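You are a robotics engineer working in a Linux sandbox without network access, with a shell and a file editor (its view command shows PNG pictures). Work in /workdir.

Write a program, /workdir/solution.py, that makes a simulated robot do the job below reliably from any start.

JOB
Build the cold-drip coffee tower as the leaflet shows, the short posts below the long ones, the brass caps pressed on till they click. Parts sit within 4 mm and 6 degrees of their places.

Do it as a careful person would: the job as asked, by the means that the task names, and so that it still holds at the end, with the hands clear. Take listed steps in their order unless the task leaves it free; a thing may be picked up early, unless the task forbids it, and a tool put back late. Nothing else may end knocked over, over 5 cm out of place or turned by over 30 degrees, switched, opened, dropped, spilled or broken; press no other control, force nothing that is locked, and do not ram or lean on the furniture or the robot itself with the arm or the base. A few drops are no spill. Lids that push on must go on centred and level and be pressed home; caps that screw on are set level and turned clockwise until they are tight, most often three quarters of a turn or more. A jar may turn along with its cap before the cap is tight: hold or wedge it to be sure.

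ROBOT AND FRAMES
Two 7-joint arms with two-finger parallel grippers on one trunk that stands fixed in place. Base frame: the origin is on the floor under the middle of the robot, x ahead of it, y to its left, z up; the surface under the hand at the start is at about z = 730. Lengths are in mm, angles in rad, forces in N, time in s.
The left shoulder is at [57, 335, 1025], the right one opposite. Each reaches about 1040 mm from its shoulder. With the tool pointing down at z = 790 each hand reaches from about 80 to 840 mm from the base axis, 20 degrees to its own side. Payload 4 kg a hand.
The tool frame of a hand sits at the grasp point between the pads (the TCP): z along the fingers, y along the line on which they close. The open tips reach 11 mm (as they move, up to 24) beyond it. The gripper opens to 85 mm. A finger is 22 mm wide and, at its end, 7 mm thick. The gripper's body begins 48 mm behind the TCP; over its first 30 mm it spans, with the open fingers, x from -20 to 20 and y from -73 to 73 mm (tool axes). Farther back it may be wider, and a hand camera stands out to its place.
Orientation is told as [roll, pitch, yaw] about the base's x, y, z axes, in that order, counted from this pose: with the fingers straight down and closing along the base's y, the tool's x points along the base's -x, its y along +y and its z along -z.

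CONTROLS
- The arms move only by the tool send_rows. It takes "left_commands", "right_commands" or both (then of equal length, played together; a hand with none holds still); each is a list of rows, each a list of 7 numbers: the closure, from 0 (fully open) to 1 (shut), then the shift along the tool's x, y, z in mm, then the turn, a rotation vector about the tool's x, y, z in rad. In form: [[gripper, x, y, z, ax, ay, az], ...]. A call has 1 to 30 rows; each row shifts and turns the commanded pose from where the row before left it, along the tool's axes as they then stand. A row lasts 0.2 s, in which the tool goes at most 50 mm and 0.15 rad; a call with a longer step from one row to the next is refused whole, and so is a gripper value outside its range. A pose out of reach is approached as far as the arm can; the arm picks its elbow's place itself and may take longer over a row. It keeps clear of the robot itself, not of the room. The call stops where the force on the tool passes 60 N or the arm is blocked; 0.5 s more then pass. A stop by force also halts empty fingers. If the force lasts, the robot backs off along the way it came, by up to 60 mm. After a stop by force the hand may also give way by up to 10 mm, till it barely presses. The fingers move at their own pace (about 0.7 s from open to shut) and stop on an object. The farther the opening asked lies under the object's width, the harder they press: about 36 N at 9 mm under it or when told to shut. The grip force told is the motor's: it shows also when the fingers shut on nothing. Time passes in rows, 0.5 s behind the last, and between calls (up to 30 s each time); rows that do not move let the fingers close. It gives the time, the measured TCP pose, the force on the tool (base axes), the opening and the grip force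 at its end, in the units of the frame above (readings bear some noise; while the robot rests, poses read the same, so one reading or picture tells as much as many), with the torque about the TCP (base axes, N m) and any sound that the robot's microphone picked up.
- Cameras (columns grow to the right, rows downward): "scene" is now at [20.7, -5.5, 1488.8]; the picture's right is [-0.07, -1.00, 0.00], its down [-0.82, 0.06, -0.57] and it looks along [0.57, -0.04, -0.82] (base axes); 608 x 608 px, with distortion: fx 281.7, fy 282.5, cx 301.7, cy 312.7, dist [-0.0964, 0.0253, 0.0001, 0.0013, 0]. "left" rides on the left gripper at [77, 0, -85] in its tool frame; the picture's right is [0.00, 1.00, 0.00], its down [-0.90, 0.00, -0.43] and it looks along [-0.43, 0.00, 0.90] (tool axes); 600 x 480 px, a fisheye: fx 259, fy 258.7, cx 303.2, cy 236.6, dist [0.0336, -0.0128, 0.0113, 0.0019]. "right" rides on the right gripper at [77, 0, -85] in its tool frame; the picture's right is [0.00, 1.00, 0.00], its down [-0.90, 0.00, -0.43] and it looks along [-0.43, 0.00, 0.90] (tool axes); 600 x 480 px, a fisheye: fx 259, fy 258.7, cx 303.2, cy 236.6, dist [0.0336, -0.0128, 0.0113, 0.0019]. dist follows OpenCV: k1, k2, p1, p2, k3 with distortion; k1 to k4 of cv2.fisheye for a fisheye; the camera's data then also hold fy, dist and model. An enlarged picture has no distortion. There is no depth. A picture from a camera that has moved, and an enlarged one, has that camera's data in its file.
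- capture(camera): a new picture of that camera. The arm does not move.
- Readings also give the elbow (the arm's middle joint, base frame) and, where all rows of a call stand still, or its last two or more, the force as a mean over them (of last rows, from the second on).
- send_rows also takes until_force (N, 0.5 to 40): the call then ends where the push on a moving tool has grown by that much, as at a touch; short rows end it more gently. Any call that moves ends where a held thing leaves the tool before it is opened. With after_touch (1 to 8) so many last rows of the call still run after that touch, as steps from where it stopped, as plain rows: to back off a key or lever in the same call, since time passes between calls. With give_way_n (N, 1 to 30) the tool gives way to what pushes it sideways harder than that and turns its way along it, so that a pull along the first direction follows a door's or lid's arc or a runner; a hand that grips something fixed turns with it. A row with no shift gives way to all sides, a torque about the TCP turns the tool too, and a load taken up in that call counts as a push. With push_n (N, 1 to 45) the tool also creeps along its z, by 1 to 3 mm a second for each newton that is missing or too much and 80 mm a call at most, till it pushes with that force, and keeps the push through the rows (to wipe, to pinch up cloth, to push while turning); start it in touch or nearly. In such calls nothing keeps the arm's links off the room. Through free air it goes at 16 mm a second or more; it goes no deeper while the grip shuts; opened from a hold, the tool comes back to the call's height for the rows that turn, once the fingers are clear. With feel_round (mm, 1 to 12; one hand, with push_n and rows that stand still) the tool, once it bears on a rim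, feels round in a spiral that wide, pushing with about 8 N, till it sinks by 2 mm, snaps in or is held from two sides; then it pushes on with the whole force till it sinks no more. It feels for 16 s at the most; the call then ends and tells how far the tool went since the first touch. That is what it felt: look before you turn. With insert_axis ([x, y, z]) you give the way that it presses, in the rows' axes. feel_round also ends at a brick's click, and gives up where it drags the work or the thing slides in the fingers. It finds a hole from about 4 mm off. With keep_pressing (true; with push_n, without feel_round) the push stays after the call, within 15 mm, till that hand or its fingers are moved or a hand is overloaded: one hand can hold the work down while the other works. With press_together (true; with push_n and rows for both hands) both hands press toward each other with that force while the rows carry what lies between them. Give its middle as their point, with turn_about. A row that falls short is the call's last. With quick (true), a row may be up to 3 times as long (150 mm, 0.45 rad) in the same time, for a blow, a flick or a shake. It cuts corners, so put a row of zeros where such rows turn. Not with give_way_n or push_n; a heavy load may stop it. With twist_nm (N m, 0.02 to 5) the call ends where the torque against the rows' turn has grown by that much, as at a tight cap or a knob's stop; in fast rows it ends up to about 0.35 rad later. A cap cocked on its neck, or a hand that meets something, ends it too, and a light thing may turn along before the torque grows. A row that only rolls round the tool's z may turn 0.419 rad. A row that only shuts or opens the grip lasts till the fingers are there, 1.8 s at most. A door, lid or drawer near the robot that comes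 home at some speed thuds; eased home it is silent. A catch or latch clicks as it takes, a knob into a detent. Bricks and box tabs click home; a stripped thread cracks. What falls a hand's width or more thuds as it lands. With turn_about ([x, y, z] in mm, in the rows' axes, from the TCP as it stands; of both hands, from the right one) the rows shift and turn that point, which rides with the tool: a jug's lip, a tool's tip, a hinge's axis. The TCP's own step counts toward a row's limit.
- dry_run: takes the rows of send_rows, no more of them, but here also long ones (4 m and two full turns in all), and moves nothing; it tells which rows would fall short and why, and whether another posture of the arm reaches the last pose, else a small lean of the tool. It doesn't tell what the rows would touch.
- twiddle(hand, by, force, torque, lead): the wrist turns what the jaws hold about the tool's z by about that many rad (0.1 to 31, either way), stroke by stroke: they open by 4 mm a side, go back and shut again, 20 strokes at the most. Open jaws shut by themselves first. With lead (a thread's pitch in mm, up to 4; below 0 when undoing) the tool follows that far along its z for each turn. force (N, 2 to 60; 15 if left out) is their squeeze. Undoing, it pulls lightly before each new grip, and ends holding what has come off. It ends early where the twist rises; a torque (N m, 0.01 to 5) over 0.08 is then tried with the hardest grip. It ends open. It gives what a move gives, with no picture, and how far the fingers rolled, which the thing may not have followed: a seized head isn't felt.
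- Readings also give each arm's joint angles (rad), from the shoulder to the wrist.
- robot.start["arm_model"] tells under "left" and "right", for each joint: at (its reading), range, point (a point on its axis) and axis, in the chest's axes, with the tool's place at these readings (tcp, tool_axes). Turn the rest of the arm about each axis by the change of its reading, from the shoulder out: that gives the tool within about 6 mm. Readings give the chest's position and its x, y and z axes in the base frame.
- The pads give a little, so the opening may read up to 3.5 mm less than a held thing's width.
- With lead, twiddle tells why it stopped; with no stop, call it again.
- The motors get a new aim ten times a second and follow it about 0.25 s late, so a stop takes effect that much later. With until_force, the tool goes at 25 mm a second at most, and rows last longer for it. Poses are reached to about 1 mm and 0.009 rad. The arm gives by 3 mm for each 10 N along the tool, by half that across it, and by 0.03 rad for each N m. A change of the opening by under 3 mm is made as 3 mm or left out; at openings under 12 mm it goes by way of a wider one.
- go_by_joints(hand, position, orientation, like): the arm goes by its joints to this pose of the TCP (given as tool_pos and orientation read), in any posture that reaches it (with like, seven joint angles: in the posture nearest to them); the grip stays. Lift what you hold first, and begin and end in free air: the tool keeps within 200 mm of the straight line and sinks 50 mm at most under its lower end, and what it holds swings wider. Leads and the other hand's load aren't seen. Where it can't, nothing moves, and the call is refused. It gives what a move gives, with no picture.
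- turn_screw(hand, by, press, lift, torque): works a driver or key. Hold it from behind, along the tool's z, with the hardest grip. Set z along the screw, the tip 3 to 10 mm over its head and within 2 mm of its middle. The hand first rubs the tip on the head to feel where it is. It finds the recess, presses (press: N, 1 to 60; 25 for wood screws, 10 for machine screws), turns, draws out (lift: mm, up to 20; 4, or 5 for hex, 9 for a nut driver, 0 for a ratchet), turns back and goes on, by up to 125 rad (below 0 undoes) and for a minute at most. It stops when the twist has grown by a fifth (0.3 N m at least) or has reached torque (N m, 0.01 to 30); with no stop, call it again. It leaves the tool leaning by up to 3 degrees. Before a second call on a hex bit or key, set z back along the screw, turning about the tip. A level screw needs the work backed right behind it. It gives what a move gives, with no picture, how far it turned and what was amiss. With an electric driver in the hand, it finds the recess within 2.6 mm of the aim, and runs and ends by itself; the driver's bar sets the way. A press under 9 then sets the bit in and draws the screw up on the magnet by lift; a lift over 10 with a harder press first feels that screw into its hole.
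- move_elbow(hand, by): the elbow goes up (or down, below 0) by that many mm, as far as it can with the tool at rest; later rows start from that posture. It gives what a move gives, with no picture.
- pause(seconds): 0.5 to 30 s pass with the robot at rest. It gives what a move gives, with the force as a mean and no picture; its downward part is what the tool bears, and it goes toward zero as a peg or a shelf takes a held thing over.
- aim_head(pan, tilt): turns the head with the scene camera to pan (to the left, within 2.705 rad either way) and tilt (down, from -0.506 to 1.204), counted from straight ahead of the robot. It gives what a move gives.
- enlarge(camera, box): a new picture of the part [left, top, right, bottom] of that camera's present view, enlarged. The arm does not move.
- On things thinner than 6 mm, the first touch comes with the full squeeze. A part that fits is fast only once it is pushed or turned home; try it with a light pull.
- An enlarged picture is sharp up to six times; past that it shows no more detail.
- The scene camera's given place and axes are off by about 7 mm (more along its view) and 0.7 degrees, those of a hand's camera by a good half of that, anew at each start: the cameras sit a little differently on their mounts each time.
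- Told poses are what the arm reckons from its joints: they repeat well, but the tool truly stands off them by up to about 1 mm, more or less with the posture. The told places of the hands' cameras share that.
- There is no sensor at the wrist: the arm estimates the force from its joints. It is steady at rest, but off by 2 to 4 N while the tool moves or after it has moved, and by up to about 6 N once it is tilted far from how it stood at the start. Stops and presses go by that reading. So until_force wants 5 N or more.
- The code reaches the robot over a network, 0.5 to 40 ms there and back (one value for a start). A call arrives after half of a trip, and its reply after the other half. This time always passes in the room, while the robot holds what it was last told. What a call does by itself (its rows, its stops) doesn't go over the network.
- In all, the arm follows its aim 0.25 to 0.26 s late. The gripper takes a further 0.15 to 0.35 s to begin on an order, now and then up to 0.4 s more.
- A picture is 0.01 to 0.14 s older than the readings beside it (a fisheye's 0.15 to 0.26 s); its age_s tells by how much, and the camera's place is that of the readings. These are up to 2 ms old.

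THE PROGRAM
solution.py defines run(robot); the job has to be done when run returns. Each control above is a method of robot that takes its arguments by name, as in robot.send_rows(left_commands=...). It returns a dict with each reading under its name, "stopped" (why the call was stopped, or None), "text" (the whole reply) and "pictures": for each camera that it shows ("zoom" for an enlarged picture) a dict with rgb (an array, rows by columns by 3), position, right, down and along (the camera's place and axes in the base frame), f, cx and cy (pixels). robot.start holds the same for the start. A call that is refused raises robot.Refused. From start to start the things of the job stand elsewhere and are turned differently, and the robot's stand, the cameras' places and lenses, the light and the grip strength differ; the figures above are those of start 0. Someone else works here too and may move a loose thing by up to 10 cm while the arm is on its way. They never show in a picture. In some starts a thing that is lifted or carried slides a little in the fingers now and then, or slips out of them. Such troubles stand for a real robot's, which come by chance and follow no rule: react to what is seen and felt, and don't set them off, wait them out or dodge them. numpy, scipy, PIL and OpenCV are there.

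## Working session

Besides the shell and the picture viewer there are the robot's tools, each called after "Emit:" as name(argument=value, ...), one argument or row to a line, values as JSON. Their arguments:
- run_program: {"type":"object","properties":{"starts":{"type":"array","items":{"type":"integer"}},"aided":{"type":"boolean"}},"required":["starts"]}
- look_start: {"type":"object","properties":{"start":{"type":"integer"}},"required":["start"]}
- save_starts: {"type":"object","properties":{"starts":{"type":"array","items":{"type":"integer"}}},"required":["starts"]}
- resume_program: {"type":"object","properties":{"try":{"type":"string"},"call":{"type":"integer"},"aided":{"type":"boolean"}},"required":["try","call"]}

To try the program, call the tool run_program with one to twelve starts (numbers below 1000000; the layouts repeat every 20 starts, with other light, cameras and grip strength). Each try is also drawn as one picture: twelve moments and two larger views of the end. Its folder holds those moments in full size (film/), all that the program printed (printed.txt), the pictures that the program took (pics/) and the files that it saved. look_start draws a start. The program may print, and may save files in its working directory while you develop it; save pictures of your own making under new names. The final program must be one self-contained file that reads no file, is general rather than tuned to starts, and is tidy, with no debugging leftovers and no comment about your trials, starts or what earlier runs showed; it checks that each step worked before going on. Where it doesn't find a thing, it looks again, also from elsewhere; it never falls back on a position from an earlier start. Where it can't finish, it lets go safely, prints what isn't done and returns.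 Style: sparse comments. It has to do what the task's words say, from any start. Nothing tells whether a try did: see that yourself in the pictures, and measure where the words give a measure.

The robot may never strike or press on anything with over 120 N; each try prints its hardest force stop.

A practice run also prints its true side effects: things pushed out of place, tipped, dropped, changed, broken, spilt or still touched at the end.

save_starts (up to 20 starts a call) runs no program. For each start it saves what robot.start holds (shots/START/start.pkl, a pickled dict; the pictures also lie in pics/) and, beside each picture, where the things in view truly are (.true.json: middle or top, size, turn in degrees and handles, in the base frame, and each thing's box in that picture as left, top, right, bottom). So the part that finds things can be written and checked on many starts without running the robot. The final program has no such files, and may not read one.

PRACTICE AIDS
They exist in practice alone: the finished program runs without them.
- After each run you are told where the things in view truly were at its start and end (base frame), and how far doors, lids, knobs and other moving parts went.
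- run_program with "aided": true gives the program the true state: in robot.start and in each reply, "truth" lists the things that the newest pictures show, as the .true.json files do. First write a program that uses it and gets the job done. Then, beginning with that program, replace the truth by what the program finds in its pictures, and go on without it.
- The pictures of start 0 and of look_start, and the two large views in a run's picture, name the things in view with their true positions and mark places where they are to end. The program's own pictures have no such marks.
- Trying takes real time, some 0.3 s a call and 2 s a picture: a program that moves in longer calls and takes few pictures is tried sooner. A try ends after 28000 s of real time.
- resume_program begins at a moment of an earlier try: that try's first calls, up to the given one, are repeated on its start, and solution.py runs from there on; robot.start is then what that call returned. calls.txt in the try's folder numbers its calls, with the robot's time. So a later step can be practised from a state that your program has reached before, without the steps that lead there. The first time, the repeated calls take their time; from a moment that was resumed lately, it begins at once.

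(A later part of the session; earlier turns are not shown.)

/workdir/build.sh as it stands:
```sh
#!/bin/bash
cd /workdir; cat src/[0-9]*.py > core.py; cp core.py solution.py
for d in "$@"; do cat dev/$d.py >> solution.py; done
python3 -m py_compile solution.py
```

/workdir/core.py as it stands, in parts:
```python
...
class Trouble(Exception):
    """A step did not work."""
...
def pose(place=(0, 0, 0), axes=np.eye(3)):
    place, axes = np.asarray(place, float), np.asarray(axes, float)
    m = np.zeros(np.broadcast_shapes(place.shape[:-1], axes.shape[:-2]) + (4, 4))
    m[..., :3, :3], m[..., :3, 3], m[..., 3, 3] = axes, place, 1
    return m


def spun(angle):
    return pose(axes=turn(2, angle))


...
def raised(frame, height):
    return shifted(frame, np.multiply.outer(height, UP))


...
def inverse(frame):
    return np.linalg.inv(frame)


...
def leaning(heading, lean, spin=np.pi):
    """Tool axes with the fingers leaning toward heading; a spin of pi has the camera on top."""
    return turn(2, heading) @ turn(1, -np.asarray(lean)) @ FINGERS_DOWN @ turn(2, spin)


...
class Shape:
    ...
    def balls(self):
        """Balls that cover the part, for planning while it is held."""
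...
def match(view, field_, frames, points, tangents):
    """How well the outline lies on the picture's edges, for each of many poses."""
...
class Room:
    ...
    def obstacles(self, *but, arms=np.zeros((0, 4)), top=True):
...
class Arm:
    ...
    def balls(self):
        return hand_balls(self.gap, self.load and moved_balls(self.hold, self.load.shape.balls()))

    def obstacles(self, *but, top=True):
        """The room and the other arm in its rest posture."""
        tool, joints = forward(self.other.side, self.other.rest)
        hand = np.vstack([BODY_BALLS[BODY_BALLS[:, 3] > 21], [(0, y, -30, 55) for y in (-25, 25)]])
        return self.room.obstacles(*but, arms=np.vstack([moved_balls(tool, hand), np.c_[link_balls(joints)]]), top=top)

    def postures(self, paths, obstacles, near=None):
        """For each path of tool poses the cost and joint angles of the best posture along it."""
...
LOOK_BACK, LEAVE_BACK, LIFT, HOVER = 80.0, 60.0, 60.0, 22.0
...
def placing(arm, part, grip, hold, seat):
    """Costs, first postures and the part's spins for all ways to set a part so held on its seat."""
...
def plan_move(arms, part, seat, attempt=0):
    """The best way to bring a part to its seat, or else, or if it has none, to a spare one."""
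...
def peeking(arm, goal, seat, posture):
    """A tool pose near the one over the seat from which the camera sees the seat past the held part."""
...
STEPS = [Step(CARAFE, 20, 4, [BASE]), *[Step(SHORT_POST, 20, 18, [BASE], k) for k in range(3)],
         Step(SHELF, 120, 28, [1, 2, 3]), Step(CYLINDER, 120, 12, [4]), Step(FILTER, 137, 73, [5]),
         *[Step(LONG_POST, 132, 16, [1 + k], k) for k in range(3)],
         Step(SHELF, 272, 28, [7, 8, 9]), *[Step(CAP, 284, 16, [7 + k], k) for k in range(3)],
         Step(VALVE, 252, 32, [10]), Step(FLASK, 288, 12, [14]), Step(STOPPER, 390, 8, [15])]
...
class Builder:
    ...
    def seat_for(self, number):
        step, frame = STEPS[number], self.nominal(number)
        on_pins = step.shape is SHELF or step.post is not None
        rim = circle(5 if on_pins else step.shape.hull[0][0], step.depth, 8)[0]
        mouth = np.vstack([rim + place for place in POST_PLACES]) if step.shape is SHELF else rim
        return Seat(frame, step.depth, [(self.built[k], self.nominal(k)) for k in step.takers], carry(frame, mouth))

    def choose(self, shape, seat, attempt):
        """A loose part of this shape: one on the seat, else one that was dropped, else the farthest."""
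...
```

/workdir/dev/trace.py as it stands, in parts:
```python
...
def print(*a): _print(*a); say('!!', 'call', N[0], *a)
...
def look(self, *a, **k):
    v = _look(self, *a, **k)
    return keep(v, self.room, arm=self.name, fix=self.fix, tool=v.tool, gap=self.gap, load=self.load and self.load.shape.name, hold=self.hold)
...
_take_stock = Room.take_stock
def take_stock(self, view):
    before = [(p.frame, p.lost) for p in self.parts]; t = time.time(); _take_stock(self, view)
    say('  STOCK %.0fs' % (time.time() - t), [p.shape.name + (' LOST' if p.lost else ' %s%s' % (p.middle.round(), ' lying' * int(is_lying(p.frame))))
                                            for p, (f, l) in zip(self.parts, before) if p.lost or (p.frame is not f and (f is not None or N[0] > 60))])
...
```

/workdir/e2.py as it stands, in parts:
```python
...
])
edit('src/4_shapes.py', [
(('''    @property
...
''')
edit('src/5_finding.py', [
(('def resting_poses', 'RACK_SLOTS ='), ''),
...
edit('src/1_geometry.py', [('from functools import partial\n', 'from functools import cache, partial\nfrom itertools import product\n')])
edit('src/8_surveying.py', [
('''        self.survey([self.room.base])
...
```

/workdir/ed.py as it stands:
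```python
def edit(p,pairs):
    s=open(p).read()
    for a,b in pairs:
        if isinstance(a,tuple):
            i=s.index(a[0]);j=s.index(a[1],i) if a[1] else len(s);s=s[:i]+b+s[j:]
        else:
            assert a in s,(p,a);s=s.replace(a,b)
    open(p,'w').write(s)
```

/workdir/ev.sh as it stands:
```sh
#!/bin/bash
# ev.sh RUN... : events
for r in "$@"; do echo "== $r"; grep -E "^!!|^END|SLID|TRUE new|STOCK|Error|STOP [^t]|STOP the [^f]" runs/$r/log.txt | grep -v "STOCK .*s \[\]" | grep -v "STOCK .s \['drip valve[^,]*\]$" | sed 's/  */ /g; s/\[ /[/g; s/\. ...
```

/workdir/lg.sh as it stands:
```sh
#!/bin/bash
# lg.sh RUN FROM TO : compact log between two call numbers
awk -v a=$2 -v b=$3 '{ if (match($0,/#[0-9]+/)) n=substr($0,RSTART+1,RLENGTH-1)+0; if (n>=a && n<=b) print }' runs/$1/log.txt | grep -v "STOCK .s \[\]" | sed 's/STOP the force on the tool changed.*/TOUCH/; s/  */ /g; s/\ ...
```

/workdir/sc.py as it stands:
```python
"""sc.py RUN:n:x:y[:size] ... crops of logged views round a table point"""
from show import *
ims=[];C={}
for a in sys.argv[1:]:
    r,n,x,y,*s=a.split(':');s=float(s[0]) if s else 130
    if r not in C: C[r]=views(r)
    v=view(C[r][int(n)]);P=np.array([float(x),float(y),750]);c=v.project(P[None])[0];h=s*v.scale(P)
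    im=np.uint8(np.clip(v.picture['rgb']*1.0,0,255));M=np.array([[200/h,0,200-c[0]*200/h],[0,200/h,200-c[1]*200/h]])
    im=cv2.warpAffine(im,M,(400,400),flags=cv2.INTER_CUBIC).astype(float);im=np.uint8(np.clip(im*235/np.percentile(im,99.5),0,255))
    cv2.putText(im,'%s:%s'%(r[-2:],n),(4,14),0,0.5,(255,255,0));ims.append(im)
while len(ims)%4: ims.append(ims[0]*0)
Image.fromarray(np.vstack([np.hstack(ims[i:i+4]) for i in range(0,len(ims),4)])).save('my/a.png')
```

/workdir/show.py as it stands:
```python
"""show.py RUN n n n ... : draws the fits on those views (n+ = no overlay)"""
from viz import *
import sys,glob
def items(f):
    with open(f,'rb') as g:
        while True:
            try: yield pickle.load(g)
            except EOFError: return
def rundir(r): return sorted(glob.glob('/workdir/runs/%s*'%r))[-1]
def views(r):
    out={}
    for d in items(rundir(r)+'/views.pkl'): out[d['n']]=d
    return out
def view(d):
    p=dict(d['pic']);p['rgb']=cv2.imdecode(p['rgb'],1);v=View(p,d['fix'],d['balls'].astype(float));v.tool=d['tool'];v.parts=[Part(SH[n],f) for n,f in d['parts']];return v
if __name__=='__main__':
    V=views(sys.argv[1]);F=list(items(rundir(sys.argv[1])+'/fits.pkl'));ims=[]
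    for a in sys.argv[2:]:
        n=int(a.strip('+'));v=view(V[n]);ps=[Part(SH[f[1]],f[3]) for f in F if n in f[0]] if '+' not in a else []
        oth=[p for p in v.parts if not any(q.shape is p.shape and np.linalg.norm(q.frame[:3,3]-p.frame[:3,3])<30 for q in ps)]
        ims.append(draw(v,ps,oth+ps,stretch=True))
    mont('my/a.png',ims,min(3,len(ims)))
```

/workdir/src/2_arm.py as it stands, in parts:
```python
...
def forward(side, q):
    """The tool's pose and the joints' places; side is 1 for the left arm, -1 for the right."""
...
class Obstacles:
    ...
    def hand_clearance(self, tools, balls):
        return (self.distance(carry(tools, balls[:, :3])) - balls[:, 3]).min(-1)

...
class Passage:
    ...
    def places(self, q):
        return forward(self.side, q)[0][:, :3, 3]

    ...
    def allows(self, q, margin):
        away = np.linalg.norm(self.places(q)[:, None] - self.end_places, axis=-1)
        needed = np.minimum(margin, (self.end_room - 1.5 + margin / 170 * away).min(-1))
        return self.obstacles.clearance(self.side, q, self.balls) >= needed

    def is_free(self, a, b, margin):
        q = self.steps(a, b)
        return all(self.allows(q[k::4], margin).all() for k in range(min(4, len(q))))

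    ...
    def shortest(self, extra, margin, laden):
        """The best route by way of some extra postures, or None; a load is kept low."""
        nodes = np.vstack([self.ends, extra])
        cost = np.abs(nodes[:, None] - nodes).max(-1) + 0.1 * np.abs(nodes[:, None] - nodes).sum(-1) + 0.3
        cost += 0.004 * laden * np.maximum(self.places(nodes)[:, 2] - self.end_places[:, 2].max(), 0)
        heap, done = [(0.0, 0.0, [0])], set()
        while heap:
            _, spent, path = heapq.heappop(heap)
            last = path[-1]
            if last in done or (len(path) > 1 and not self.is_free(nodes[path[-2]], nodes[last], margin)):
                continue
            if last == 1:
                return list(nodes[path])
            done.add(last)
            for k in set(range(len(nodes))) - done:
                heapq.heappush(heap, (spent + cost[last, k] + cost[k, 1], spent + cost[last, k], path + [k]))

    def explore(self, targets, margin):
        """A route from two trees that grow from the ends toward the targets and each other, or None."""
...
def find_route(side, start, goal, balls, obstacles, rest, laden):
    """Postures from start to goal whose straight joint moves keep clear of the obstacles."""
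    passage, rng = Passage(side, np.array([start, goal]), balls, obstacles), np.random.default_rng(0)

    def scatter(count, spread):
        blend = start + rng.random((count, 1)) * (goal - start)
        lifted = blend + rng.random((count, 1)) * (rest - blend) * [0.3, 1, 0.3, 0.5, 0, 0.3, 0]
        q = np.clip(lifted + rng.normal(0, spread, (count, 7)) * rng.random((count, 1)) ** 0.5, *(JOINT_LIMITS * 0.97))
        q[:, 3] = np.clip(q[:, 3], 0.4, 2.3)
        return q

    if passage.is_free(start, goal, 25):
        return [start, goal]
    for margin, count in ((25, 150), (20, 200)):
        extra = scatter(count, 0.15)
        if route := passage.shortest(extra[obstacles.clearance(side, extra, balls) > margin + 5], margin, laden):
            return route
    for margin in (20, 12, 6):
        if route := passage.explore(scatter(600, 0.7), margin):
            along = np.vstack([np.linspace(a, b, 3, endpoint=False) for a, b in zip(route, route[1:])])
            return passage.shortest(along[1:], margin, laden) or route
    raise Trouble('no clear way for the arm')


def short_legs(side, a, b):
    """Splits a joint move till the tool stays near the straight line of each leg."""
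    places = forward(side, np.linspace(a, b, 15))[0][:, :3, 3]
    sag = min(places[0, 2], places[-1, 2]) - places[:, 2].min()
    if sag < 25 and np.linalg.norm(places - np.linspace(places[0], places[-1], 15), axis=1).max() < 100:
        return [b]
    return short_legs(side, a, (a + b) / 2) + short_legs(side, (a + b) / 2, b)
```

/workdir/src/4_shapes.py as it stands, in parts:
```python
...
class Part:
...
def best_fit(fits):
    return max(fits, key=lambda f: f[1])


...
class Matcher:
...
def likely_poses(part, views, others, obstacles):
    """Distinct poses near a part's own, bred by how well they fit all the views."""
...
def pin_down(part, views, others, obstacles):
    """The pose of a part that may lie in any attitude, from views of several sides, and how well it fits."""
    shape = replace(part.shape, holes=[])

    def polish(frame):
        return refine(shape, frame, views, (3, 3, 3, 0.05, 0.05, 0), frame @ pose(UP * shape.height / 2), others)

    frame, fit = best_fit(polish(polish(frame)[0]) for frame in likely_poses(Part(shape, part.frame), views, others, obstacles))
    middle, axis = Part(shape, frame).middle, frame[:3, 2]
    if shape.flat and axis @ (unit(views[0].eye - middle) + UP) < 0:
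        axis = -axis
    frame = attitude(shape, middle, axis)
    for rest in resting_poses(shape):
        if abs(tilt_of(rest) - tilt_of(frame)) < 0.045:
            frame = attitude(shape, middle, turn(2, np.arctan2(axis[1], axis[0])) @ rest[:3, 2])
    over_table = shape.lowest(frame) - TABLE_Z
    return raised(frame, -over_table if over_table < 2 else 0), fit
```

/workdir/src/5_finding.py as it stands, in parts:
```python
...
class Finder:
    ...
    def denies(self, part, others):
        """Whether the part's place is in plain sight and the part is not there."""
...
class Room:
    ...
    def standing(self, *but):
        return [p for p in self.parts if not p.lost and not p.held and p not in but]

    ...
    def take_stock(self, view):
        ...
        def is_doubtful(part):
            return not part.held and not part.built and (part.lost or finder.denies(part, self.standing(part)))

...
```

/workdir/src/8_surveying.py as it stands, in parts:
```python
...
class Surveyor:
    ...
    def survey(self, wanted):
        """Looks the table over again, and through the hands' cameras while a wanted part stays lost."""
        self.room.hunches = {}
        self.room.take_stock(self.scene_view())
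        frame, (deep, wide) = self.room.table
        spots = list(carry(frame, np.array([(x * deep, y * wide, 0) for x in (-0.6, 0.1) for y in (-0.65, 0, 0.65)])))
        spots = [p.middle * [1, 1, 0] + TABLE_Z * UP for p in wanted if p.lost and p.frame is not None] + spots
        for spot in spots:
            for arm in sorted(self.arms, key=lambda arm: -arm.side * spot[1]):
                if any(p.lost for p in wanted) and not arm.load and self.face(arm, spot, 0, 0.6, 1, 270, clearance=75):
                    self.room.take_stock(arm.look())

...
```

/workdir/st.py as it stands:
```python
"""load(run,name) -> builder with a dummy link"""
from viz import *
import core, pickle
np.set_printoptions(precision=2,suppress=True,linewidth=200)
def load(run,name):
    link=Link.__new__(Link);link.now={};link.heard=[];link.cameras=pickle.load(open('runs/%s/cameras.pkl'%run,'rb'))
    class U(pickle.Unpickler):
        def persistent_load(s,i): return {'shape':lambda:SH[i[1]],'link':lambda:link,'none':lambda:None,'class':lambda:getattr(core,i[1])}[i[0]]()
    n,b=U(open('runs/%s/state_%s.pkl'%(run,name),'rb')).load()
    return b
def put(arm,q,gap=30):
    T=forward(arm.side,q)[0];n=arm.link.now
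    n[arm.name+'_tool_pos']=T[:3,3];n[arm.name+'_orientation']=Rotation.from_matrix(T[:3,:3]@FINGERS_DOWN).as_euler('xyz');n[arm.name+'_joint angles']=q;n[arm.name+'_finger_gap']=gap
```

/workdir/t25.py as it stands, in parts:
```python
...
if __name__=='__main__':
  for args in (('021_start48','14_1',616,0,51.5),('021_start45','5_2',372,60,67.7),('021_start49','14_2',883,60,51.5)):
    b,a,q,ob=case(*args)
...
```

```bash
cd /workdir && cat > t26.py <<'E'
"""route planner stress test"""
from st import *
import time
rng=np.random.default_rng(1);res=[]
for run,name in (('021_start48','14_1'),('021_start45','5_2'),('021_start49','14_2'),('021_start51','11'),('021_start52','2'),('021_start46','16')):
    b=load(run,name)
    for a in b.arms: a.load=None;put(a,a.rest,50)
    for a in b.arms:
        ob=a.obstacles();n=400
        P=np.c_[rng.uniform(330,850,n),a.side*rng.uniform(-150,480,n),rng.uniform(750,900,n)]
        T=np.array([pose(p,leaning(rng.uniform(0,6.3),rng.uniform(0,1.4),rng.choice([0,np.pi]))) for p in P])
        c,q=a.postures(T[:,None],ob);h=ob.hand_clearance(T,a.balls())
        ok=np.flatnonzero((c<25)&(h>2)&(h<25))[:7]
        for k in ok:
            t=time.time()
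            try: r=len(find_route(a.side,q[k,0],a.rest,a.balls(),ob,a.rest,False))
            except Trouble: r=-1;print('FAIL',run,a.name,q[k,0],P[k],h[k],flush=True)
            res.append((r,round(time.time()-t)))
print(len(res),'fails',sum(r<0 for r,_ in res),sorted(res,key=lambda r:-r[1])[:20])
E
(timeout 1500 python3 t26.py > o1.txt 2>&1 &) ; ./ev.sh 021_start47 | grep -v REFUSED | tail -32; python3 t18.py 021_start46 021_start47 021_start49 021_start50
```

```text
 STOCK 2s ['drip valve [604 -405 760]', 'coffee filter LOST']
 STOCK 3s ['drip valve [604 -405 760]', 'coffee filter LOST', 'brass cap [634 152 739] lying']
!! call 486 Trouble: the coffee filter is nowhere to be seen.
 STOCK 2s ['drip valve [604 -405 760]', 'coffee filter LOST', 'water flask [671 -398 811]']
 STOCK 2s ['drip valve [604 -405 760]', 'coffee filter LOST']
 STOCK 2s ['drip valve [604 -405 760]', 'coffee filter LOST']
 STOCK 2s ['drip valve [604 -405 760]', 'coffee filter LOST']
 STOCK 1s ['drip valve [604 -405 760]', 'coffee filter LOST']
 STOCK 2s ['drip valve [604 -405 760]', 'coffee filter LOST']
 STOCK 3s ['drip valve [604 -405 760]', 'coffee filter LOST']
 STOCK 1s ['drip valve [604 -405 760]', 'coffee filter LOST']
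 STOCK 2s ['drip valve [604 -405 760]', 'coffee filter LOST']
 STOCK 8s ['drip valve [604 -405 760]', 'coffee filter LOST']
 STOCK 9s ['drip valve [604 -405 760]', 'coffee filter [660 235 757] lying', 'water flask [676 -445 768] lying']
!! call 547 Trouble: the coffee filter is not where it was.
 STOCK 2s ['drip valve [604 -405 760]', 'coffee filter LOST', 'water flask [671 -398 811]']
 STOCK 2s ['drip valve [604 -405 760]', 'coffee filter LOST']
 STOCK 3s ['drip valve [604 -405 760]', 'coffee filter LOST', 'brass cap [394 138 739] lying']
 STOCK 1s ['drip valve [604 -405 760]', 'coffee filter LOST']
 STOCK 2s ['drip valve [604 -405 760]', 'coffee filter LOST', 'brass cap [461 72 739] lying', 'brass cap [391 130 739] lying']
 STOCK 2s ['drip valve [604 -405 760]', 'coffee filter LOST']
 STOCK 2s ['drip valve [604 -405 760]', 'coffee filter LOST', 'brass cap [458 75 739] lying']
 STOCK 2s ['drip valve [604 -405 760]', 'coffee filter LOST']
 STOCK 2s ['drip valve [604 -405 760]', 'coffee filter LOST']
 STOCK 7s ['drip valve [604 -405 760]', 'coffee filter LOST']
 STOCK 11s ['drip valve [604 -405 760]', 'coffee filter LOST', 'water flask [676 -445 768] lying']
 STOCK 3s ['drip valve [604 -405 760]', 'coffee filter LOST']
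 STOCK 1s ['drip valve [604 -405 760]', 'coffee filter LOST']
 STOCK 2s ['drip valve [604 -405 760]', 'coffee filter LOST']
!! call 614 Trouble: the coffee filter is nowhere to be seen.
!! call 614 Stopped: 6 attempts at a step failed Not in place: coffee filter, long post, long post, long post, round shelf, brass cap, brass cap, bras
END real 2059 clock 1443.3 
== 021_start46
178 cylinder z31 -> 193  | ok
238 filter z52 -> 253  | ok
346 lpost z42 -> 361  | ok
411 shelf z148 -> 424 shelf [733, 199, 736] t0 d3 | ok
653 stopper z422 -> 666 stopper [352, -428, 15] t0 d438 | not where it w
== 021_start47
86 spost z142 -> 99 post [780, 98, 740] t90 d155 | ok
216 spost z67 -> 230 post [374, -48, 794] t0 d11 | ok
329 filter z216 -> 342 filter [638, -182, 745] t101 d115 | not where it w,nowhere to be 
== 021_start49
62 carafe z35 -> 79 base [701, -47, 749] t0 d162; carafe [582, -31, 773] t0 d43 | ok
385 shelf z353 -> 398 shelf [757, -147, 810] t114 d46 | nowhere to be ,the brass cap ,not where it w
829 valve z337 -> 842 valve [701, -169, 754] t180 d41 | ok
== 021_start50
118 spost z265 -> 133 post [593, 453, 650] t90 d68 | not where it w,on the short p
```

```bash
cd /workdir && ./lg.sh 021_start47 380 430 170 | grep -v "joints at.*gap 8" | tail -42
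```

```text
 #380 r rows2 [-1.5 -13.5 -7.8] at [575.2 -17.5 1051.4] F [1 5 0] gap 13.3 g45 
 #381 r joints at [575.6 -17.7 1037.3] F [1 3 0] gap 13.3 g46 
 hold 382 coffee filter [587.7 4.5 948.2] moved [0 0 0] rot [0 0 0] 0.78 0.77 0.78 0.83 ERR [-0.5 2.5 -3.3] tilt 0/0
 #383 r joints at [575.6 -16.6 1033 ] F [0 4 0] gap 13.3 g46 
 #384 r rows21 [-81.2 -0.9 17 ] [12] at [575.9 -16.6 1024.9] F [1 5 2] gap 13.3 g46 TOUCH
 #385 r rows1 [0 0 0] at [576 -16.6 1025 ] F [2 5 2] gap 13.3 g46 
 hold 386 coffee filter [588.3 5.1 936.1] moved [0 0 0] rot [0 0 0] 0.65 0.66 0.71 0.74 ERR [1.2 4.8 -3.4] tilt 4/0
 #387 r rows2 [13.6 0.2 -2.7] at [575.7 -16.5 1038.9] F [2 3 0] gap 13.3 g45 
 #388 r joints at [577.1 -15.7 1033.1] F [0 4 0] gap 13.3 g46 
 #389 r rows21 [-81.2 -0.9 17 ] [12] at [576.9 -14.7 1024.5] F [1 4 0] gap 0.0 g37 TOUCH
!! call 389 Trouble: the coffee filter slipped out of the fingers.
STATE 6_2 call 389 real 1226
 #391 r joints at [779.7 -226.3 1152.7] F [0 5 -1] gap 0.0 g37 
 #392 r joints at [714 -296.2 1305.7] F [2 4 0] gap 0.0 g38 
 TRUE new place #394 coffee filter [589 5 909] tilt 0 from nearest 232
 SCENE 400
 STOCK 1s ['drip valve [604 -405 760]']
 #401 r joints at [550.9 -59.9 1019.8] F [0 2 0] gap 0.0 g37 
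 #402 r rows1 [0 0 0] at [551.1 -60.1 1019.9] F [0 2 0] gap 85.0 g0 
 #407 l rows1 [0 0 0] at [589.3 127 964 ] F [-3 -3 -6] gap 85.0 g0 
 #413 r rows1 [0 0 0] at [527.7 -100.6 963.8] F [1 4 -1] gap 85.0 g0 
 !! PIN [403, 408, 414] 12s 403 coffee filter [610.9 -36.9 936.2] moved [21.9 -41.7 69.2] rot [-95.9 123.3 24 ] 0.24 ERR [26.8 -22.5 -10.3] tilt 0/152
!! call 414 Trouble: the coffee filter is not where it was.
STATE 6_3 call 414 real 1277
 SCENE 425
 STOCK 4s ['drip valve [604 -405 760]', 'coffee filter LOST']
 SCENE 433
 STOCK 3s ['drip valve [604 -405 760]', 'coffee filter LOST']
```

```bash
cd /workdir && python3 show.py 021_start47 379 382 386 403 408 414; ./lg.sh 021_start47 343 379 170 | grep -v "joints at.*gap 8" | grep -v "^ #"
```

```text
 !! PIN [345, 349, 352] 11s 345 coffee filter [661.7 -149.6 753.3] moved [-3.8 -3.3 0 ] rot [0 0 -1.3] 0.83 ERR [-1.6 -0.7 -0.1] tilt 101/101
PLAN coffee filter [662 -150 753] right cost 15.2 w14 lean 75 head 52 0s
 locate 357 coffee filter [660.8 -151.3 753.3] moved [-0.8 -1.7 0 ] rot [0 0 0.5] 0.83 ERR [-2.1 -2.6 -0.1] tilt 101/101
 settle 359 coffee filter [661 -151.3 753.3] moved [0.1 -0.1 0 ] rot [0 0 0] 0.81 ERR [-2 -2.6 -0.1] tilt 101/101
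 settle 362 coffee filter [661.3 -151.4 753 ] moved [0.3 0 -0.3] rot [-0.3 0.2 -0.1] 0.78 ERR [-1.9 -2.7 -0.1] tilt 101/101
 hold 364 coffee filter [660.8 -152.2 813.5] moved [0 0 0] rot [0 0 0] 0.80 0.81 0.72 0.65 ERR [-1.3 -2.5 0.3] tilt 101/101
 SLID 367 coffee filter [578.7 14.5 996.8] moved [1.7 3.5 -5.8] rot [0 0.1 0 ] 0.62 0.63 0.75 0.77 ERR [-0.2 2.3 -4.7] tilt 0/0
 hold 369 coffee filter [576.9 11.2 1002.1] moved [0 0 0] rot [0 0 0] 0.77 0.77 0.81 0.69 ERR [0 2.1 -4.4] tilt 0/0
 settle 369 glass cylinder [587.6 5 850 ] moved [-0.6 -0.5 0 ] rot [0 0 0] 0.77 ERR [-2.4 -1 0 ] tilt 0/0
 hold 372 coffee filter [587.8 4.1 947.8] moved [0 0 0] rot [0 0 0] 0.82 0.82 0.83 0.83 ERR [-0.1 2 -4.7] tilt 0/0
 SLID 376 coffee filter [584.4 -0.1 936.2] moved [-3 -4.2 0.7] rot [-2.8 1.9 0 ] 0.48 0.48 0.68 0.79 ERR [-0.1 2.1 -3.4] tilt 4/4
 hold 379 coffee filter [603.5 3.9 962 ] moved [0 0 0] rot [0 0 0] 0.85 0.84 0.83 0.84 ERR [-0.7 1.9 -3.5] tilt 0/0
 settle 379 glass cylinder [587.4 4.9 850 ] moved [-0.3 -0.1 0 ] rot [0 0 0] 0.52 ERR [-2.6 -1.1 0 ] tilt 0/0
```

View /workdir/my/a.png

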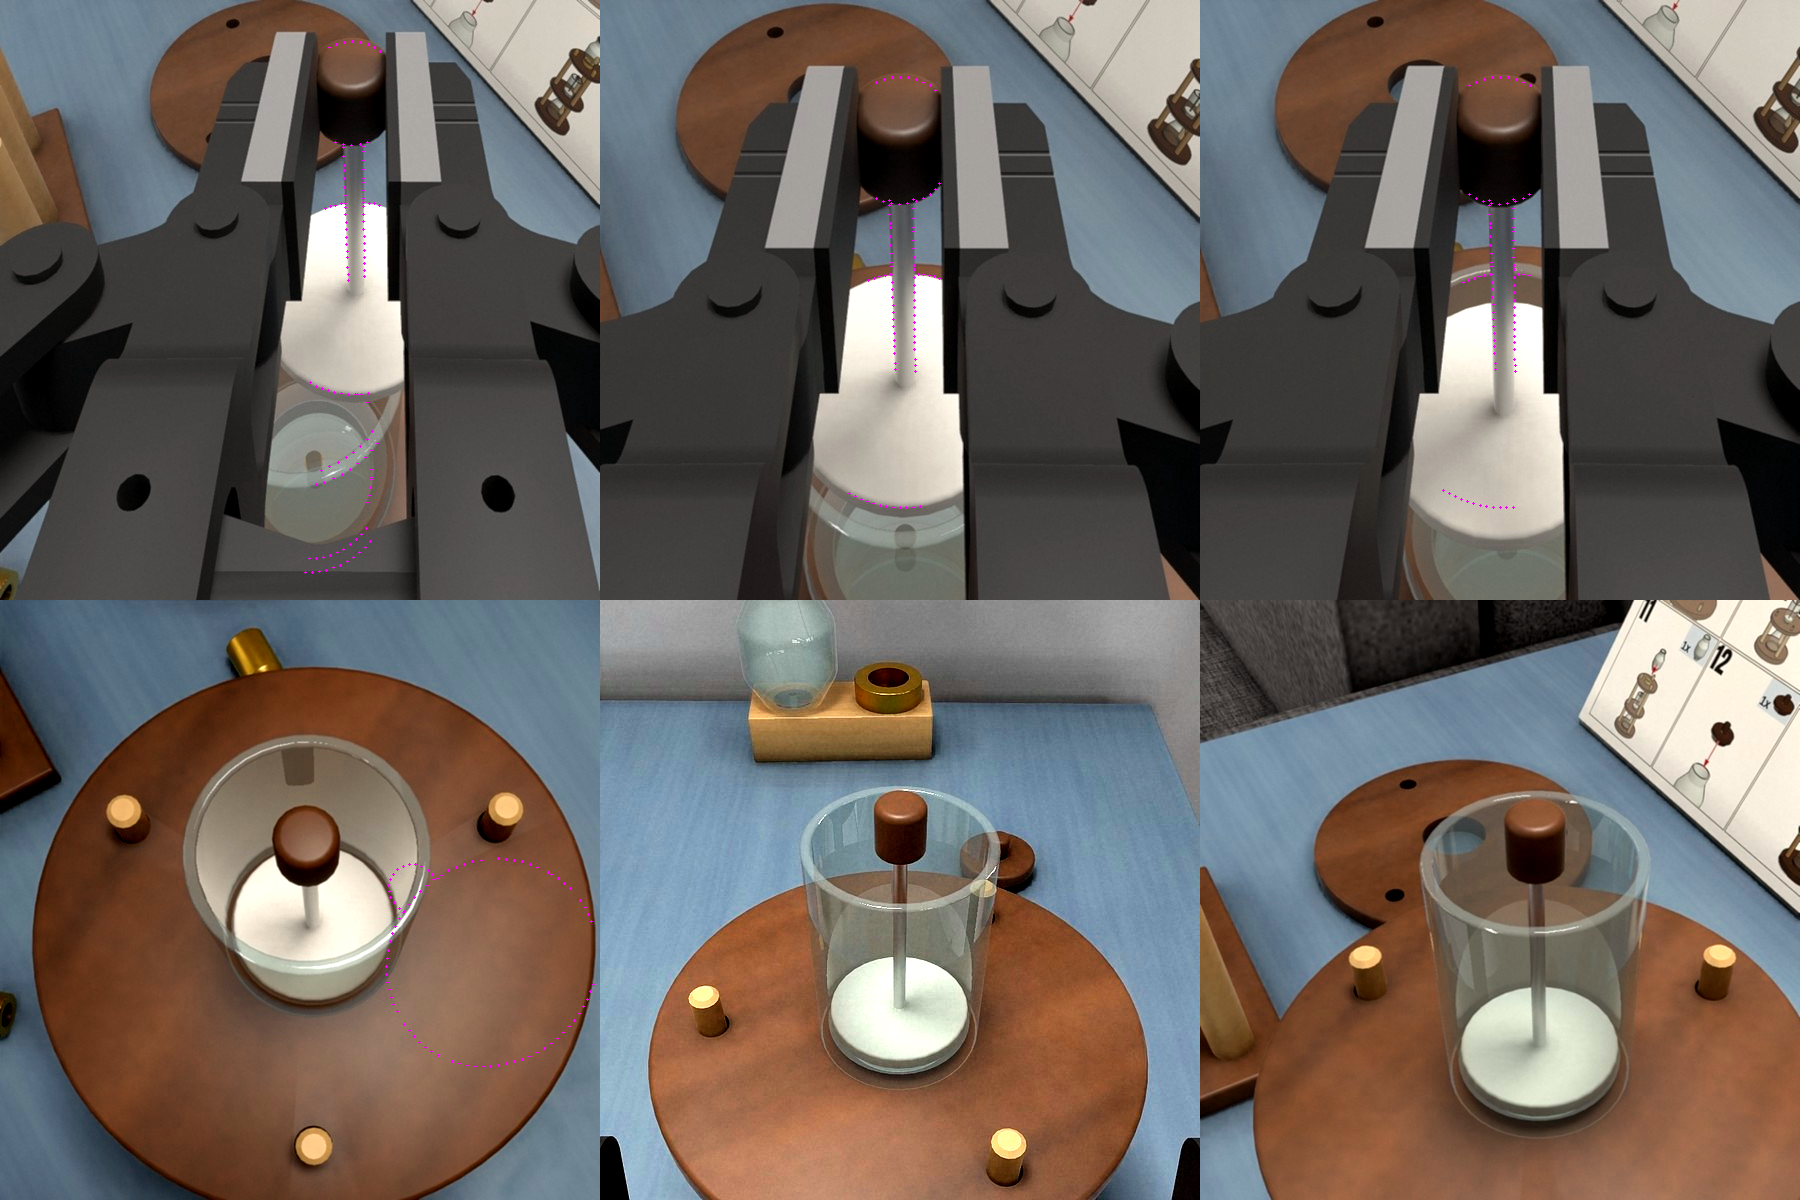

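```bash
cd /workdir && cat > t27.py <<'E'
"""error statistics per run"""
import re,sys,numpy as np,glob
np.set_printoptions(precision=1,suppress=True)
for r in sorted(sum([glob.glob('runs/%s*'%a) for a in sys.argv[1:]],[])):
    arm=None;E={}
    cal=[]
    for l in open(r+'/log.txt'):
        m=re.match(r'  #\d+ t\d+ (\w) ',l)
        if m: arm=m[1]
        if l.startswith('CAL'): cal.append(re.sub(r'\s+',' ',l[4:l.index('[(')]))
        m=re.match(r'\s+(settle|hold) \d+ ([a-z ]+) \[.*ERR \[(.*?)\]',l)
        if m and 'cap' not in m[2]:
            e=np.array(m[3].split(),float)
            if np.abs(e).max()<8: E.setdefault((arm,m[1]),[]).append(e)
    print(r[5:],' '.join('%s%s %s/%.1f'%(k[0],k[1][0],np.median(v,0),np.percentile(np.linalg.norm(v,axis=1),90)) for k,v in sorted(E.items())))
    if '-c' in sys.argv: print('    ',cal)
E
python3 t27.py 020 021 017; grep CAL runs/021_start47/log.txt | sed 's/  */ /g' | cut -c1-300; cat o1.txt
```

```text
017_start28 lh [0.5 0.2 0.1]/1.5 ls [0.5 0.1 0. ]/7.1 rh [-0.6 -0.1 -0.1]/1.2 rs [-0.5  0.3  0. ]/6.1
017_start29 lh [-0.3  0.7 -0.1]/1.4 ls [-0.1  0.5  0. ]/7.3 rh [-1.  -0.1 -0.1]/1.6 rs [-0.9  0.   0. ]/5.9
017_start30 lh [-0.3  0.4  0. ]/1.5 ls [-0.6  0.6  0. ]/7.2 rh [ 0.3 -0.6 -0.2]/1.4 rs [ 0.6 -0.2  0. ]/5.7
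017_start31 lh [-0.5  0.6  0.1]/1.4 ls [-0.3  0.2  0. ]/7.1 rh [-0.6  0.1 -0.2]/1.5 rs [-0.6  0.4  0. ]/4.1
020_start41 lh [-0.6  0.1 -0.1]/1.5 ls [-0.6  0.4  0. ]/7.2 rh [ 0.3 -0.8  0.1]/1.9 rs [ 0.2 -0.6  0. ]/6.4
020_start42 lh [ 0.4 -0.2  0.1]/1.2 ls [ 0.3 -0.2  0. ]/8.0 rh [-1.3  0.   0. ]/1.9 rs [-1.1 -0.1  0. ]/5.9
020_start43 lh [-1.7  0.4 -0.2]/2.7 ls [-1.4  0.4  0. ]/7.5 rh [-0.9  0.  -0.2]/1.7 rs [-1.   0.4  0. ]/5.1
020_start44 lh [-0.5  0.2  0. ]/1.2 ls [-0.6  0.2  0. ]/6.7 rh [-0.1  0.3 -0.1]/1.7 rs [0.2 0.6 0. ]/2.1
021_start45 lh [-0.6  0.  -0.1]/1.9 ls [ 0.2 -0.4  0. ]/8.8 rh [-0.6  0.  -0.2]/1.7 rs [-0.4  0.1  0. ]/6.4
021_start46 lh [-0.1  0.  -0.1]/1.1 ls [0. 0. 0.]/7.0 rh [ 0.2  0.2 -0.1]/1.1 rs [0.6 0.3 0. ]/5.3
021_start47 lh [ 0.2 -0.2  0.1]/0.9 ls [ 0.2 -0.4  0. ]/7.0 rh [-1.  -0.4 -0.1]/4.7 rs [-1.4 -0.8  0. ]/7.1
021_start48 lh [ 0.4  0.1 -0.1]/1.3 ls [0.4 0.2 0. ]/7.0 rh [-0.8 -0.1 -0.1]/1.3 rs [-0.7 -0.1  0. ]/6.2
021_start49 lh [-0.2  0.1  0.1]/1.0 ls [-0.5  0.3  0. ]/7.0 rh [-0.2  1.4 -0.2]/2.1 rs [0.  1.5 0. ]/5.7
021_start50 lh [-1.  -0.1 -0.1]/1.5 ls [-0.6 -0.1 -1.2]/7.7 rh [ 0.1 -0.3 -0.1]/0.8 rs [-0.4 -0.1  0.4]/7.6
021_start51 lh [-0.5 -1.  -0.1]/1.6 ls [-0.1 -0.9  0. ]/7.2 rh [-0.2 -0.3  0.1]/1.2 rs [-0.1 -0.1  0. ]/6.9
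021_start52 lh [-0.1  0.7 -0.2]/1.1 ls [-0.1  0.7  0. ]/6.8 rh [ 0.8 -0.2  0. ]/1.4 rs [ 0.8 -0.1  0. ]/4.5
CAL [ 0. 2.2 -1.4] [-0.1 0. 0. ] err 0.13 11 [('tower base', array([590. , 4.8]), -0.3), ('round shelf', array([ 710.2, -228.3]), 110.4), ('round shelf', array([680.5, 273.8]), 91.9)]
CAL [ 3.3 -9.2 -22. ] [-0.7 -0.2 0.1] err 0.85 3 [('tower base', array([590. , 4.8]), -0.3), ('round shelf', array([ 710.2, -228.3]), 110.4), ('round shelf', array([680.5, 273.8]), 91.9)]
CAL [ 4.1 -1.9 2.7] [ 0.1 -0.2 0.2] err 0.16 10 [('tower base', array([588.8, 4.5]), -0.2), ('round shelf', array([ 708.9, -228.8]), 110.3), ('round shelf', array([678.6, 272.8]), 92.0)]
```

```bash
cd /workdir && cat > t28.py <<'E'
"""laden routes"""
import re,sys,numpy as np
for r in sys.argv[1:]:
    cur=None;print('==',r)
    for l in open('runs/%s/log.txt'%r):
        m=re.match(r'\s+(hold|SLID) \d+ ([a-z ]+) \[(.*?)\]',l)
        if m:
            if cur and len(cur)>2: print(m[2][-9:],' '.join(cur))
            cur=[]
        m=re.match(r'  #\d+ t\d+ (\w) (joints|rows).* at \[(.*?)\]',l)
        if m:
            p='(%d,%d,%d)'%tuple(np.array(m[3].split(),float))
            if m[2]=='joints' and cur is not None: cur=cur or [last];cur.append(p)
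            elif cur is not None and m[2]=='rows': cur=None
            last=p
E
python3 t28.py 021_start50 021_start51 017_start28 017_start30; cat o1.txt; grep -h "left the tool" runs/01[0-7]*/log.txt runs/02*/log.txt | sed 's/  */ /g' | cut -c1-70
```

```text
== 021_start50
ss carafe (461,-95,819) (720,-163,841) (723,-175,805)
hort post (435,180,895) (337,231,842) (599,302,976) (726,-85,920)
hort post (416,56,896) (360,36,865) (433,-172,899) (633,-152,881)
== 021_start51
ss carafe (577,-171,817) (682,0,841) (653,19,803)
hort post (531,165,894) (472,128,858) (672,73,930) (699,27,882)
hort post (530,226,895) (445,-75,884) (607,-39,881)
hort post (530,290,895) (467,206,859) (450,-1,864) (595,52,880)
und shelf (723,-217,808) (651,-120,933) (639,-4,917)
 cylinder (614,-288,864) (533,-53,974) (575,6,957)
long post (592,165,932) (711,115,1048) (699,-2,1029)
long post (591,225,932) (556,47,1114) (609,-65,1028)
und shelf (714,234,809) (651,128,1085) (599,41,1070)
brass cap (749,396,816) (806,429,879) (841,216,1112) (716,14,1077)
brass cap (655,439,819) (802,146,1075) (744,-52,1098) (610,-47,1071)
brass cap (729,334,818) (671,184,1123) (616,67,1075)
rip valve (682,-394,851) (567,-72,1161) (621,-42,1131)
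ter flask (756,-397,875) (766,-176,1039) (708,1,1151)
== 017_start28
ss carafe (323,71,879) (502,68,890) (536,80,864)
hort post (352,156,895) (279,204,897) (546,38,971) (551,-24,881)
hort post (353,216,895) (306,208,876) (379,49,888) (445,77,881)
hort post (352,276,894) (299,-11,874) (444,-36,881)
und shelf (569,269,808) (589,244,956) (557,48,918)
 cylinder (342,-230,865) (493,-132,975) (529,-58,958)
ee filter (405,-148,884) (497,-168,964) (492,-45,1096)
long post (416,164,931) (604,142,1000) (565,23,1027)
long post (417,216,931) (444,101,1045) (443,48,1027)
long post (415,284,931) (586,10,1162) (486,-63,1045) (478,-47,1027)
und shelf (505,-223,808) (526,-184,1159) (467,-52,1069)
brass cap (597,373,817) (626,118,1140) (561,13,1076)
brass cap (520,392,817) (526,164,1105) (460,70,1075)
brass cap (413,392,817) (547,361,939) (558,132,1156) (457,-39,1075)
rip valve (541,-409,851) (474,-281,847) (609,-119,1116) (474,-25,1132)
ter flask (609,-378,875) (730,-305,1148) (633,-88,1121) (438,30,1151)
k stopper (407,-364,831) (502,-197,1246) (447,60,1192)
== 017_start30
ss carafe (458,-99,879) (651,-86,892) (720,-177,865)
hort post (436,180,895) (332,154,863) (592,290,974) (725,-87,921)
hort post (426,118,895) (348,147,876) (564,380,1107) (635,-148,932) (631,-153,881)
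hort post (415,56,896) (411,-59,976) (645,-25,881)
und shelf (638,-324,808) (639,-289,979) (650,-122,917)
 cylinder (545,-251,864) (690,-238,975) (716,-163,959)
long post (618,122,929) (707,175,976) (732,-77,1025)
long post (487,112,930) (588,62,1012) (585,-143,1029) (642,-136,1026)
long post (477,50,931) (616,-3,1024) (644,-25,1027)
und shelf (620,124,809) (629,95,1118) (631,-128,1071)
brass cap (543,-28,816) (502,48,1117) (741,-106,1074)
brass cap (535,240,817) (600,88,1059) (642,-151,1075)
brass cap (464,271,817) (531,173,897) (626,119,1103) (637,-42,1075)
rip valve (449,-362,845) (630,-215,1114) (653,-147,1129)
ter flask (634,-460,874) (813,-282,1149) (805,-175,1159) (740,-103,1149)
k stopper (524,-541,829) (616,-151,1203) (610,-62,1191)
 #60 t115 r rows8 [ 30. 0. -52.] at [457.3 -36. 866.4] F [-1. 0. 2.] g
 #350 t592 l joints at [ 684.8 224.9 1053.3] F [0. 2. 0.] gap 0.0 g34 
 #614 t1013 r joints at [ 495.6 -127.8 1094.9] F [ 1. -1. 1.] gap 0.0 
 #240 t435 l joints at [ 612.8 129.3 1006. ] F [0. 1. 0.] gap 0.0 g26 
 #444 t890 r rows8 [ 0. 0. -60.] at [ 711.6 -258.2 794. ] F [1. 2. 0.]
 #244 t471 r rows8 [ 34.4 0. -49.1] at [ 452.2 -226.2 865.2] F [-1. 1.
 #344 t695 r joints at [ 552.1 -136. 956.3] F [-0. -1. 0.] gap 0.0 g33
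 #393 t802 r rows8 [-26.7 -0. -53.7] at [456.4 -13.5 795.9] F [-1. -1.
 #622 t1306 l rows8 [-20.5 -0. -56.4] at [548.7 393.3 795.9] F [0. 0. 
 #721 t1516 l rows8 [ 15.5 0. -58. ] at [416.8 61.1 792.4] F [1. 1. 0.
 #195 t384 r rows4 [ 0. 0. -26.9] at [ 749.6 -278.9 774.8] F [-0. -1. 
 #457 t867 l joints at [ 708.3 118.8 1094.9] F [ 0. -0. 1.] gap 0.0 g2
 #492 t938 l joints at [732.4 274.1 882.7] F [ 1. -0. 3.] gap 0.0 g27 
 #801 t1598 r joints at [ 660.3 -288. 983.9] F [0. 2. 2.] gap 0.0 g29 
 #838 t1704 r joints at [ 644.9 -248.7 973.4] F [0. 0. 4.] gap 0.0 g26
 #65 t152 r rows1 [0. 0. 0.] at [532. -34.6 793.1] F [ 1. 3. -0.] gap 
 #279 t549 l joints at [634.9 149.6 999. ] F [ 0. -3. 0.] gap 0.0 g33 
```

```bash
cd /workdir && cat o1.txt; python3 - <<'E'
from ed import edit
edit('src/2_arm.py',[
("""        cost += 0.004 * laden * np.maximum(self.places(nodes)[:, 2] - self.end_places[:, 2].max(), 0)
""","""        places = self.places(nodes)
        cost += laden * (0.004 * np.maximum(places[:, 2] - self.end_places[:, 2].max(), 0)
                         + 0.004 * np.linalg.norm(places[:, None] - places, axis=-1))
"""),
('"""The best route by way of some extra postures, or None; a load is kept low."""\n        nodes = np.vstack([self.ends, extra])','"""The best route by way of some extra postures, or None; a load is kept low and on a short way."""\n        nodes = np.vstack([self.ends, extra[self.allows(extra, margin)]])'),
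(("    if passage.is_free(start, goal, 25):","def short_legs("),'''    def tightened(route, margin):
        along = np.vstack([np.linspace(a, b, 12, endpoint=False) for a, b in zip(route, route[1:])])
        some = np.vstack([rng.choice(along, 50), rng.choice(route[1:-1], 70)])
        some += 0.7 * rng.random((120, 1)) * (start + rng.random((120, 1)) * (goal - start) - some) + rng.normal(0, 0.06, some.shape)
        return passage.shortest(np.vstack([along[4::4], some]), margin, laden) or route

    if passage.is_free(start, goal, 25):
        return [start, goal]
    for margin, count in ((25, 150), (20, 200)):
        if route := passage.shortest(scatter(count, 0.15), margin, laden):
            return tightened(route, margin) if laden and len(route) > 2 else route
    for margin in (20, 12, 6):
        if route := passage.explore(scatter(600, 0.7), margin):
            return tightened(route, margin) if len(route) > 2 else route
    raise Trouble('no clear way for the arm')


'''),
])
edit('src/4_shapes.py',[("""    frame, fit = best_fit(polish(polish(frame)[0]) for frame in likely_poses(Part(shape, part.frame), views, others, obstacles))
""","""    guesses = [part.frame] + likely_poses(Part(shape, part.frame), views, others, obstacles)
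    frame, fit = best_fit(polish(polish(frame)[0]) for frame in guesses)
""")])
E
./build.sh trace drop; cat > t29.py <<'E'
"""laden route quality"""
from st import *
import time,sys
for run,steps in (('021_start50',(1,2)),('021_start52',(1,2,3,4,7,8,11,14,15,16))):
  for s in steps:
    b=load(run,str(s))
    for a in b.arms: put(a,a.rest,50)
    seat=b.seat_for(s);part=b.choose(STEPS[s].shape,seat,0);p=plan_move(b.arms,part,seat);a=p.arm
    ob=a.obstacles(part);q0=a.postures(raised(part.frame@p.on_part,LIFT)[None,None],ob,near=p.posture)[1][0,0]
    put(a,q0,p.grip.width);a.load,a.hold,a.grip=part,inverse(p.on_part),p.grip;part.held=True
    c,q,sp=placing(a,part,a.grip,a.hold,p.seat);k=(c+0.5*np.abs(q-a.q).max(1)).argmin();tool,q1=peeking(a,p.seat.frame@spun(sp[k]),p.seat,q[k])
    t=time.time();r=find_route(a.side,q0,q1,a.balls(),a.obstacles(),a.rest,True)
    print(run,s,'%.0fs'%(time.time()-t),np.int32(forward(a.side,np.array(r))[0][:,:3,3]).tolist(),flush=True)
E
python3 t29.py
```

```text
021_start50 1 18s [[437, 179, 894], [411, 212, 899], [610, 206, 965], [725, -87, 920]]
021_start50 2 24s [[427, 118, 895], [405, 147, 911], [503, 251, 1001], [615, -120, 888], [633, -152, 881]]
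021_start52 1 8s [[429, 188, 895], [454, 138, 873], [651, 61, 924], [642, -10, 881]]
021_start52 2 2s [[423, 248, 895], [437, 155, 894], [554, 79, 881]]
021_start52 3 5s [[418, 307, 895], [393, 191, 943], [544, -37, 881]]
021_start52 4 3s [[641, -188, 807], [629, -96, 951], [560, -41, 917]]
021_start52 7 4s [[491, 200, 931], [593, 133, 1011], [662, 25, 1027]]
021_start52 8 3s [[484, 253, 931], [532, 67, 1035], [539, 51, 1027]]
021_start52 11 9s [[626, 375, 817], [628, 131, 1096], [654, 16, 1075]]
021_start52 14 6s [[733, -371, 846], [646, -87, 1118], [599, -1, 1092]]
021_start52 15 4s [[638, -366, 874], [672, -110, 1081], [643, 32, 1150]]
021_start52 16 7s [[459, -421, 832], [500, -125, 1088], [513, 5, 1192]]
```

```bash
cd /workdir && python3 - <<'E'
from ed import edit
edit('src/5_finding.py',[
('''    def take_stock(self, view):
        """Confirms the parts at their places in a wide view and searches for those that are not there."""''','''    def take_stock(self, view, recheck=True):
        """Searches a wide view for the lost parts and, on a recheck, for those that are not at their places."""'''),
("(part.lost or finder.denies(part, self.standing(part)))","(part.lost or (recheck and finder.denies(part, self.standing(part))))")])
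edit('src/8_surveying.py',[("self.room.take_stock(arm.look())","self.room.take_stock(arm.look(), recheck=False)")])
edit('dev/trace.py',[("def take_stock(self, view):","def take_stock(self, view, **k):"),("_take_stock(self, view)\n","_take_stock(self, view, **k)\n")])
E
./build.sh trace drop; ./lg.sh 021_start49 385 720 190 | grep -v "^ #\|STOCK.*LOST\|hold\|STATE" | head -50; python3 sc.py 021_start49:398:750:-140:500; cat o1.txt
```

```text
!! DROP 385 round shelf [724.7 -114 1083.3]
!! call 388 Trouble: the round shelf slipped out of the fingers.
 TRUE new place #392 round shelf [757 -147 810] tilt 114 from nearest 111
 SCENE 398
 SCENE 406
 TRUE new place #418 brass cap [570 315 739] tilt 90 from nearest 83
 !! PIN [442, 445, 451] 9s 442 round shelf [608.5 173.1 748 ] moved [59.4 2.5 4 ] rot [-15.5 5.3 141.8] 0.20 ERR [-93.6 219.9 -102.1] tilt 0/12
!! call 451 Trouble: the round shelf is nowhere to be seen.
 SCENE 462
 SCENE 470
 !! PIN [512, 516, 520] 11s 512 round shelf [840 6.2 797.4] moved [59.7 28.4 47.4] rot [3.7 53.4 -7.3] 0.26 ERR [143.7 51.5 -55 ] tilt 0/53
!! call 520 Trouble: the round shelf is nowhere to be seen.
 SCENE 530
 SCENE 538
 !! PIN [572, 575, 583] 19s 572 round shelf [620.2 103.9 777.9] moved [15.5 15.3 33.9] rot [28.5 26.8 -90.4] 0.16 ERR [-81 146.5 -73.2] tilt 0/35
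!! call 583 Trouble: the round shelf is nowhere to be seen.
 SCENE 595
 SCENE 603
 !! PIN [643, 648, 652] 11s 643 round shelf [754.2 -140.3 806.7] moved [2.2 -32.5 56.7] rot [35.1 58.8 -54.5] 0.88 ERR [-0.2 1.9 -0.8] tilt 114/66
PLAN round shelf [754 -140 807] right cost 14.2 w68 lean 30 head 86 0s
 locate 655 round shelf [754.4 -140.3 806.7] moved [0.3 0 0 ] rot [6.8 -12.5 6.7] 0.86 ERR [0 1.9 -0.8] tilt 114/66
PLAN round shelf [754 -140 807] right cost 16.6 w68 lean 30 head 95 1s
 locate 659 round shelf [754.1 -140 806.7] moved [-0.4 0.3 0 ] rot [0.1 -0.1 -0.9] 0.82 ERR [-0.4 2.2 -0.8] tilt 114/66
 settle 661 round shelf [754.6 -140.2 806.7] moved [0.5 -0.2 0 ] rot [0 0 0.4] 0.75 ERR [0.1 2 -0.8] tilt 114/66
 TRUE new place #664 round shelf [700 -44 856] tilt 0 from nearest 3
 TRUE new place #664 long post [667 11 946] tilt 0 from nearest 3
 TRUE new place #664 round shelf [753 -142 812] tilt 112 from nearest 7
 TRUE new place #664 coffee filter [700 -45 910] tilt 0 from nearest 4
 settle 664 round shelf [751.9 -139.5 806.8] moved [-2.6 0.7 0 ] rot [0 0 1.3] 0.24 ERR [1.6 -2.3 -2.8] tilt 112/66
 SLID 666 round shelf [749.9 -137.5 872.8] moved [-2.2 1.9 5.6] rot [0.6 0.3 1.1] 0.20 0.21 0.59 0.55 ERR [-0.4 -0.3 2.3] tilt 112/66
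 SLID 672 round shelf [701.6 -45.6 1037.6] moved [1.1 0.7 -0.6] rot [0 0.8 1.3] 0.60 0.59 0.73 0.77 ERR [-1.3 1.4 0.6] tilt 178/1
 SLID 678 round shelf [700.1 -46.4 1034.8] moved [-0.6 -0.1 -3.5] rot [-0.5 2.9 2 ] 0.26 0.53 0.72 0.79 ERR [0.4 1.7 -0.2] tilt 177/3
 SEATED round shelf left 0.6 off nominal [0 0]
 TRUE new place #691 round shelf [701 -47 1008] tilt 180 from nearest 152
 fit 691 round shelf [701.1 -45.1 1002 ] moved [0.4 1.1 0 ] rot [0 0 -0.3] 0.88 ERR [0.1 1.9 0 ] tilt 180/0
PLAN brass cap [571 298 739] left cost 8.1 w19 lean 70 head -108 0s
!! call 691 Trouble: no hand can take the brass cap there.
 SCENE 701
 STOCK 1s ['drip valve [659 -454 760]', 'water flask [727 -451 811]']
 !! PIN [704, 707, 713] 8s 704 brass cap [561.5 296.4 747.3] moved [-9.1 -1.3 7.9] rot [4.9 -2.1 -9.8] 0.40 ERR [44.7 -75.9 9.5] tilt 90/85
!! call 713 Trouble: the brass cap is not where it was.
 SCENE 724
 STOCK 1s ['drip valve [659 -454 760]', 'brass cap [517 382 739] lying']
PLAN brass cap [569 325 739] left cost 10.3 w19 lean 70 head 72 0s
84 fails 0 [(4, 15), (4, 7), (4, 7), (3, 7), (3, 7), (5, 6), (4, 6), (4, 5), (4, 5), (3, 5), (3, 5), (3, 5), (4, 5), (4, 5), (3, 4), (3, 4), (3, 4), (3, 4), (3, 3), (3, 3)]
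```

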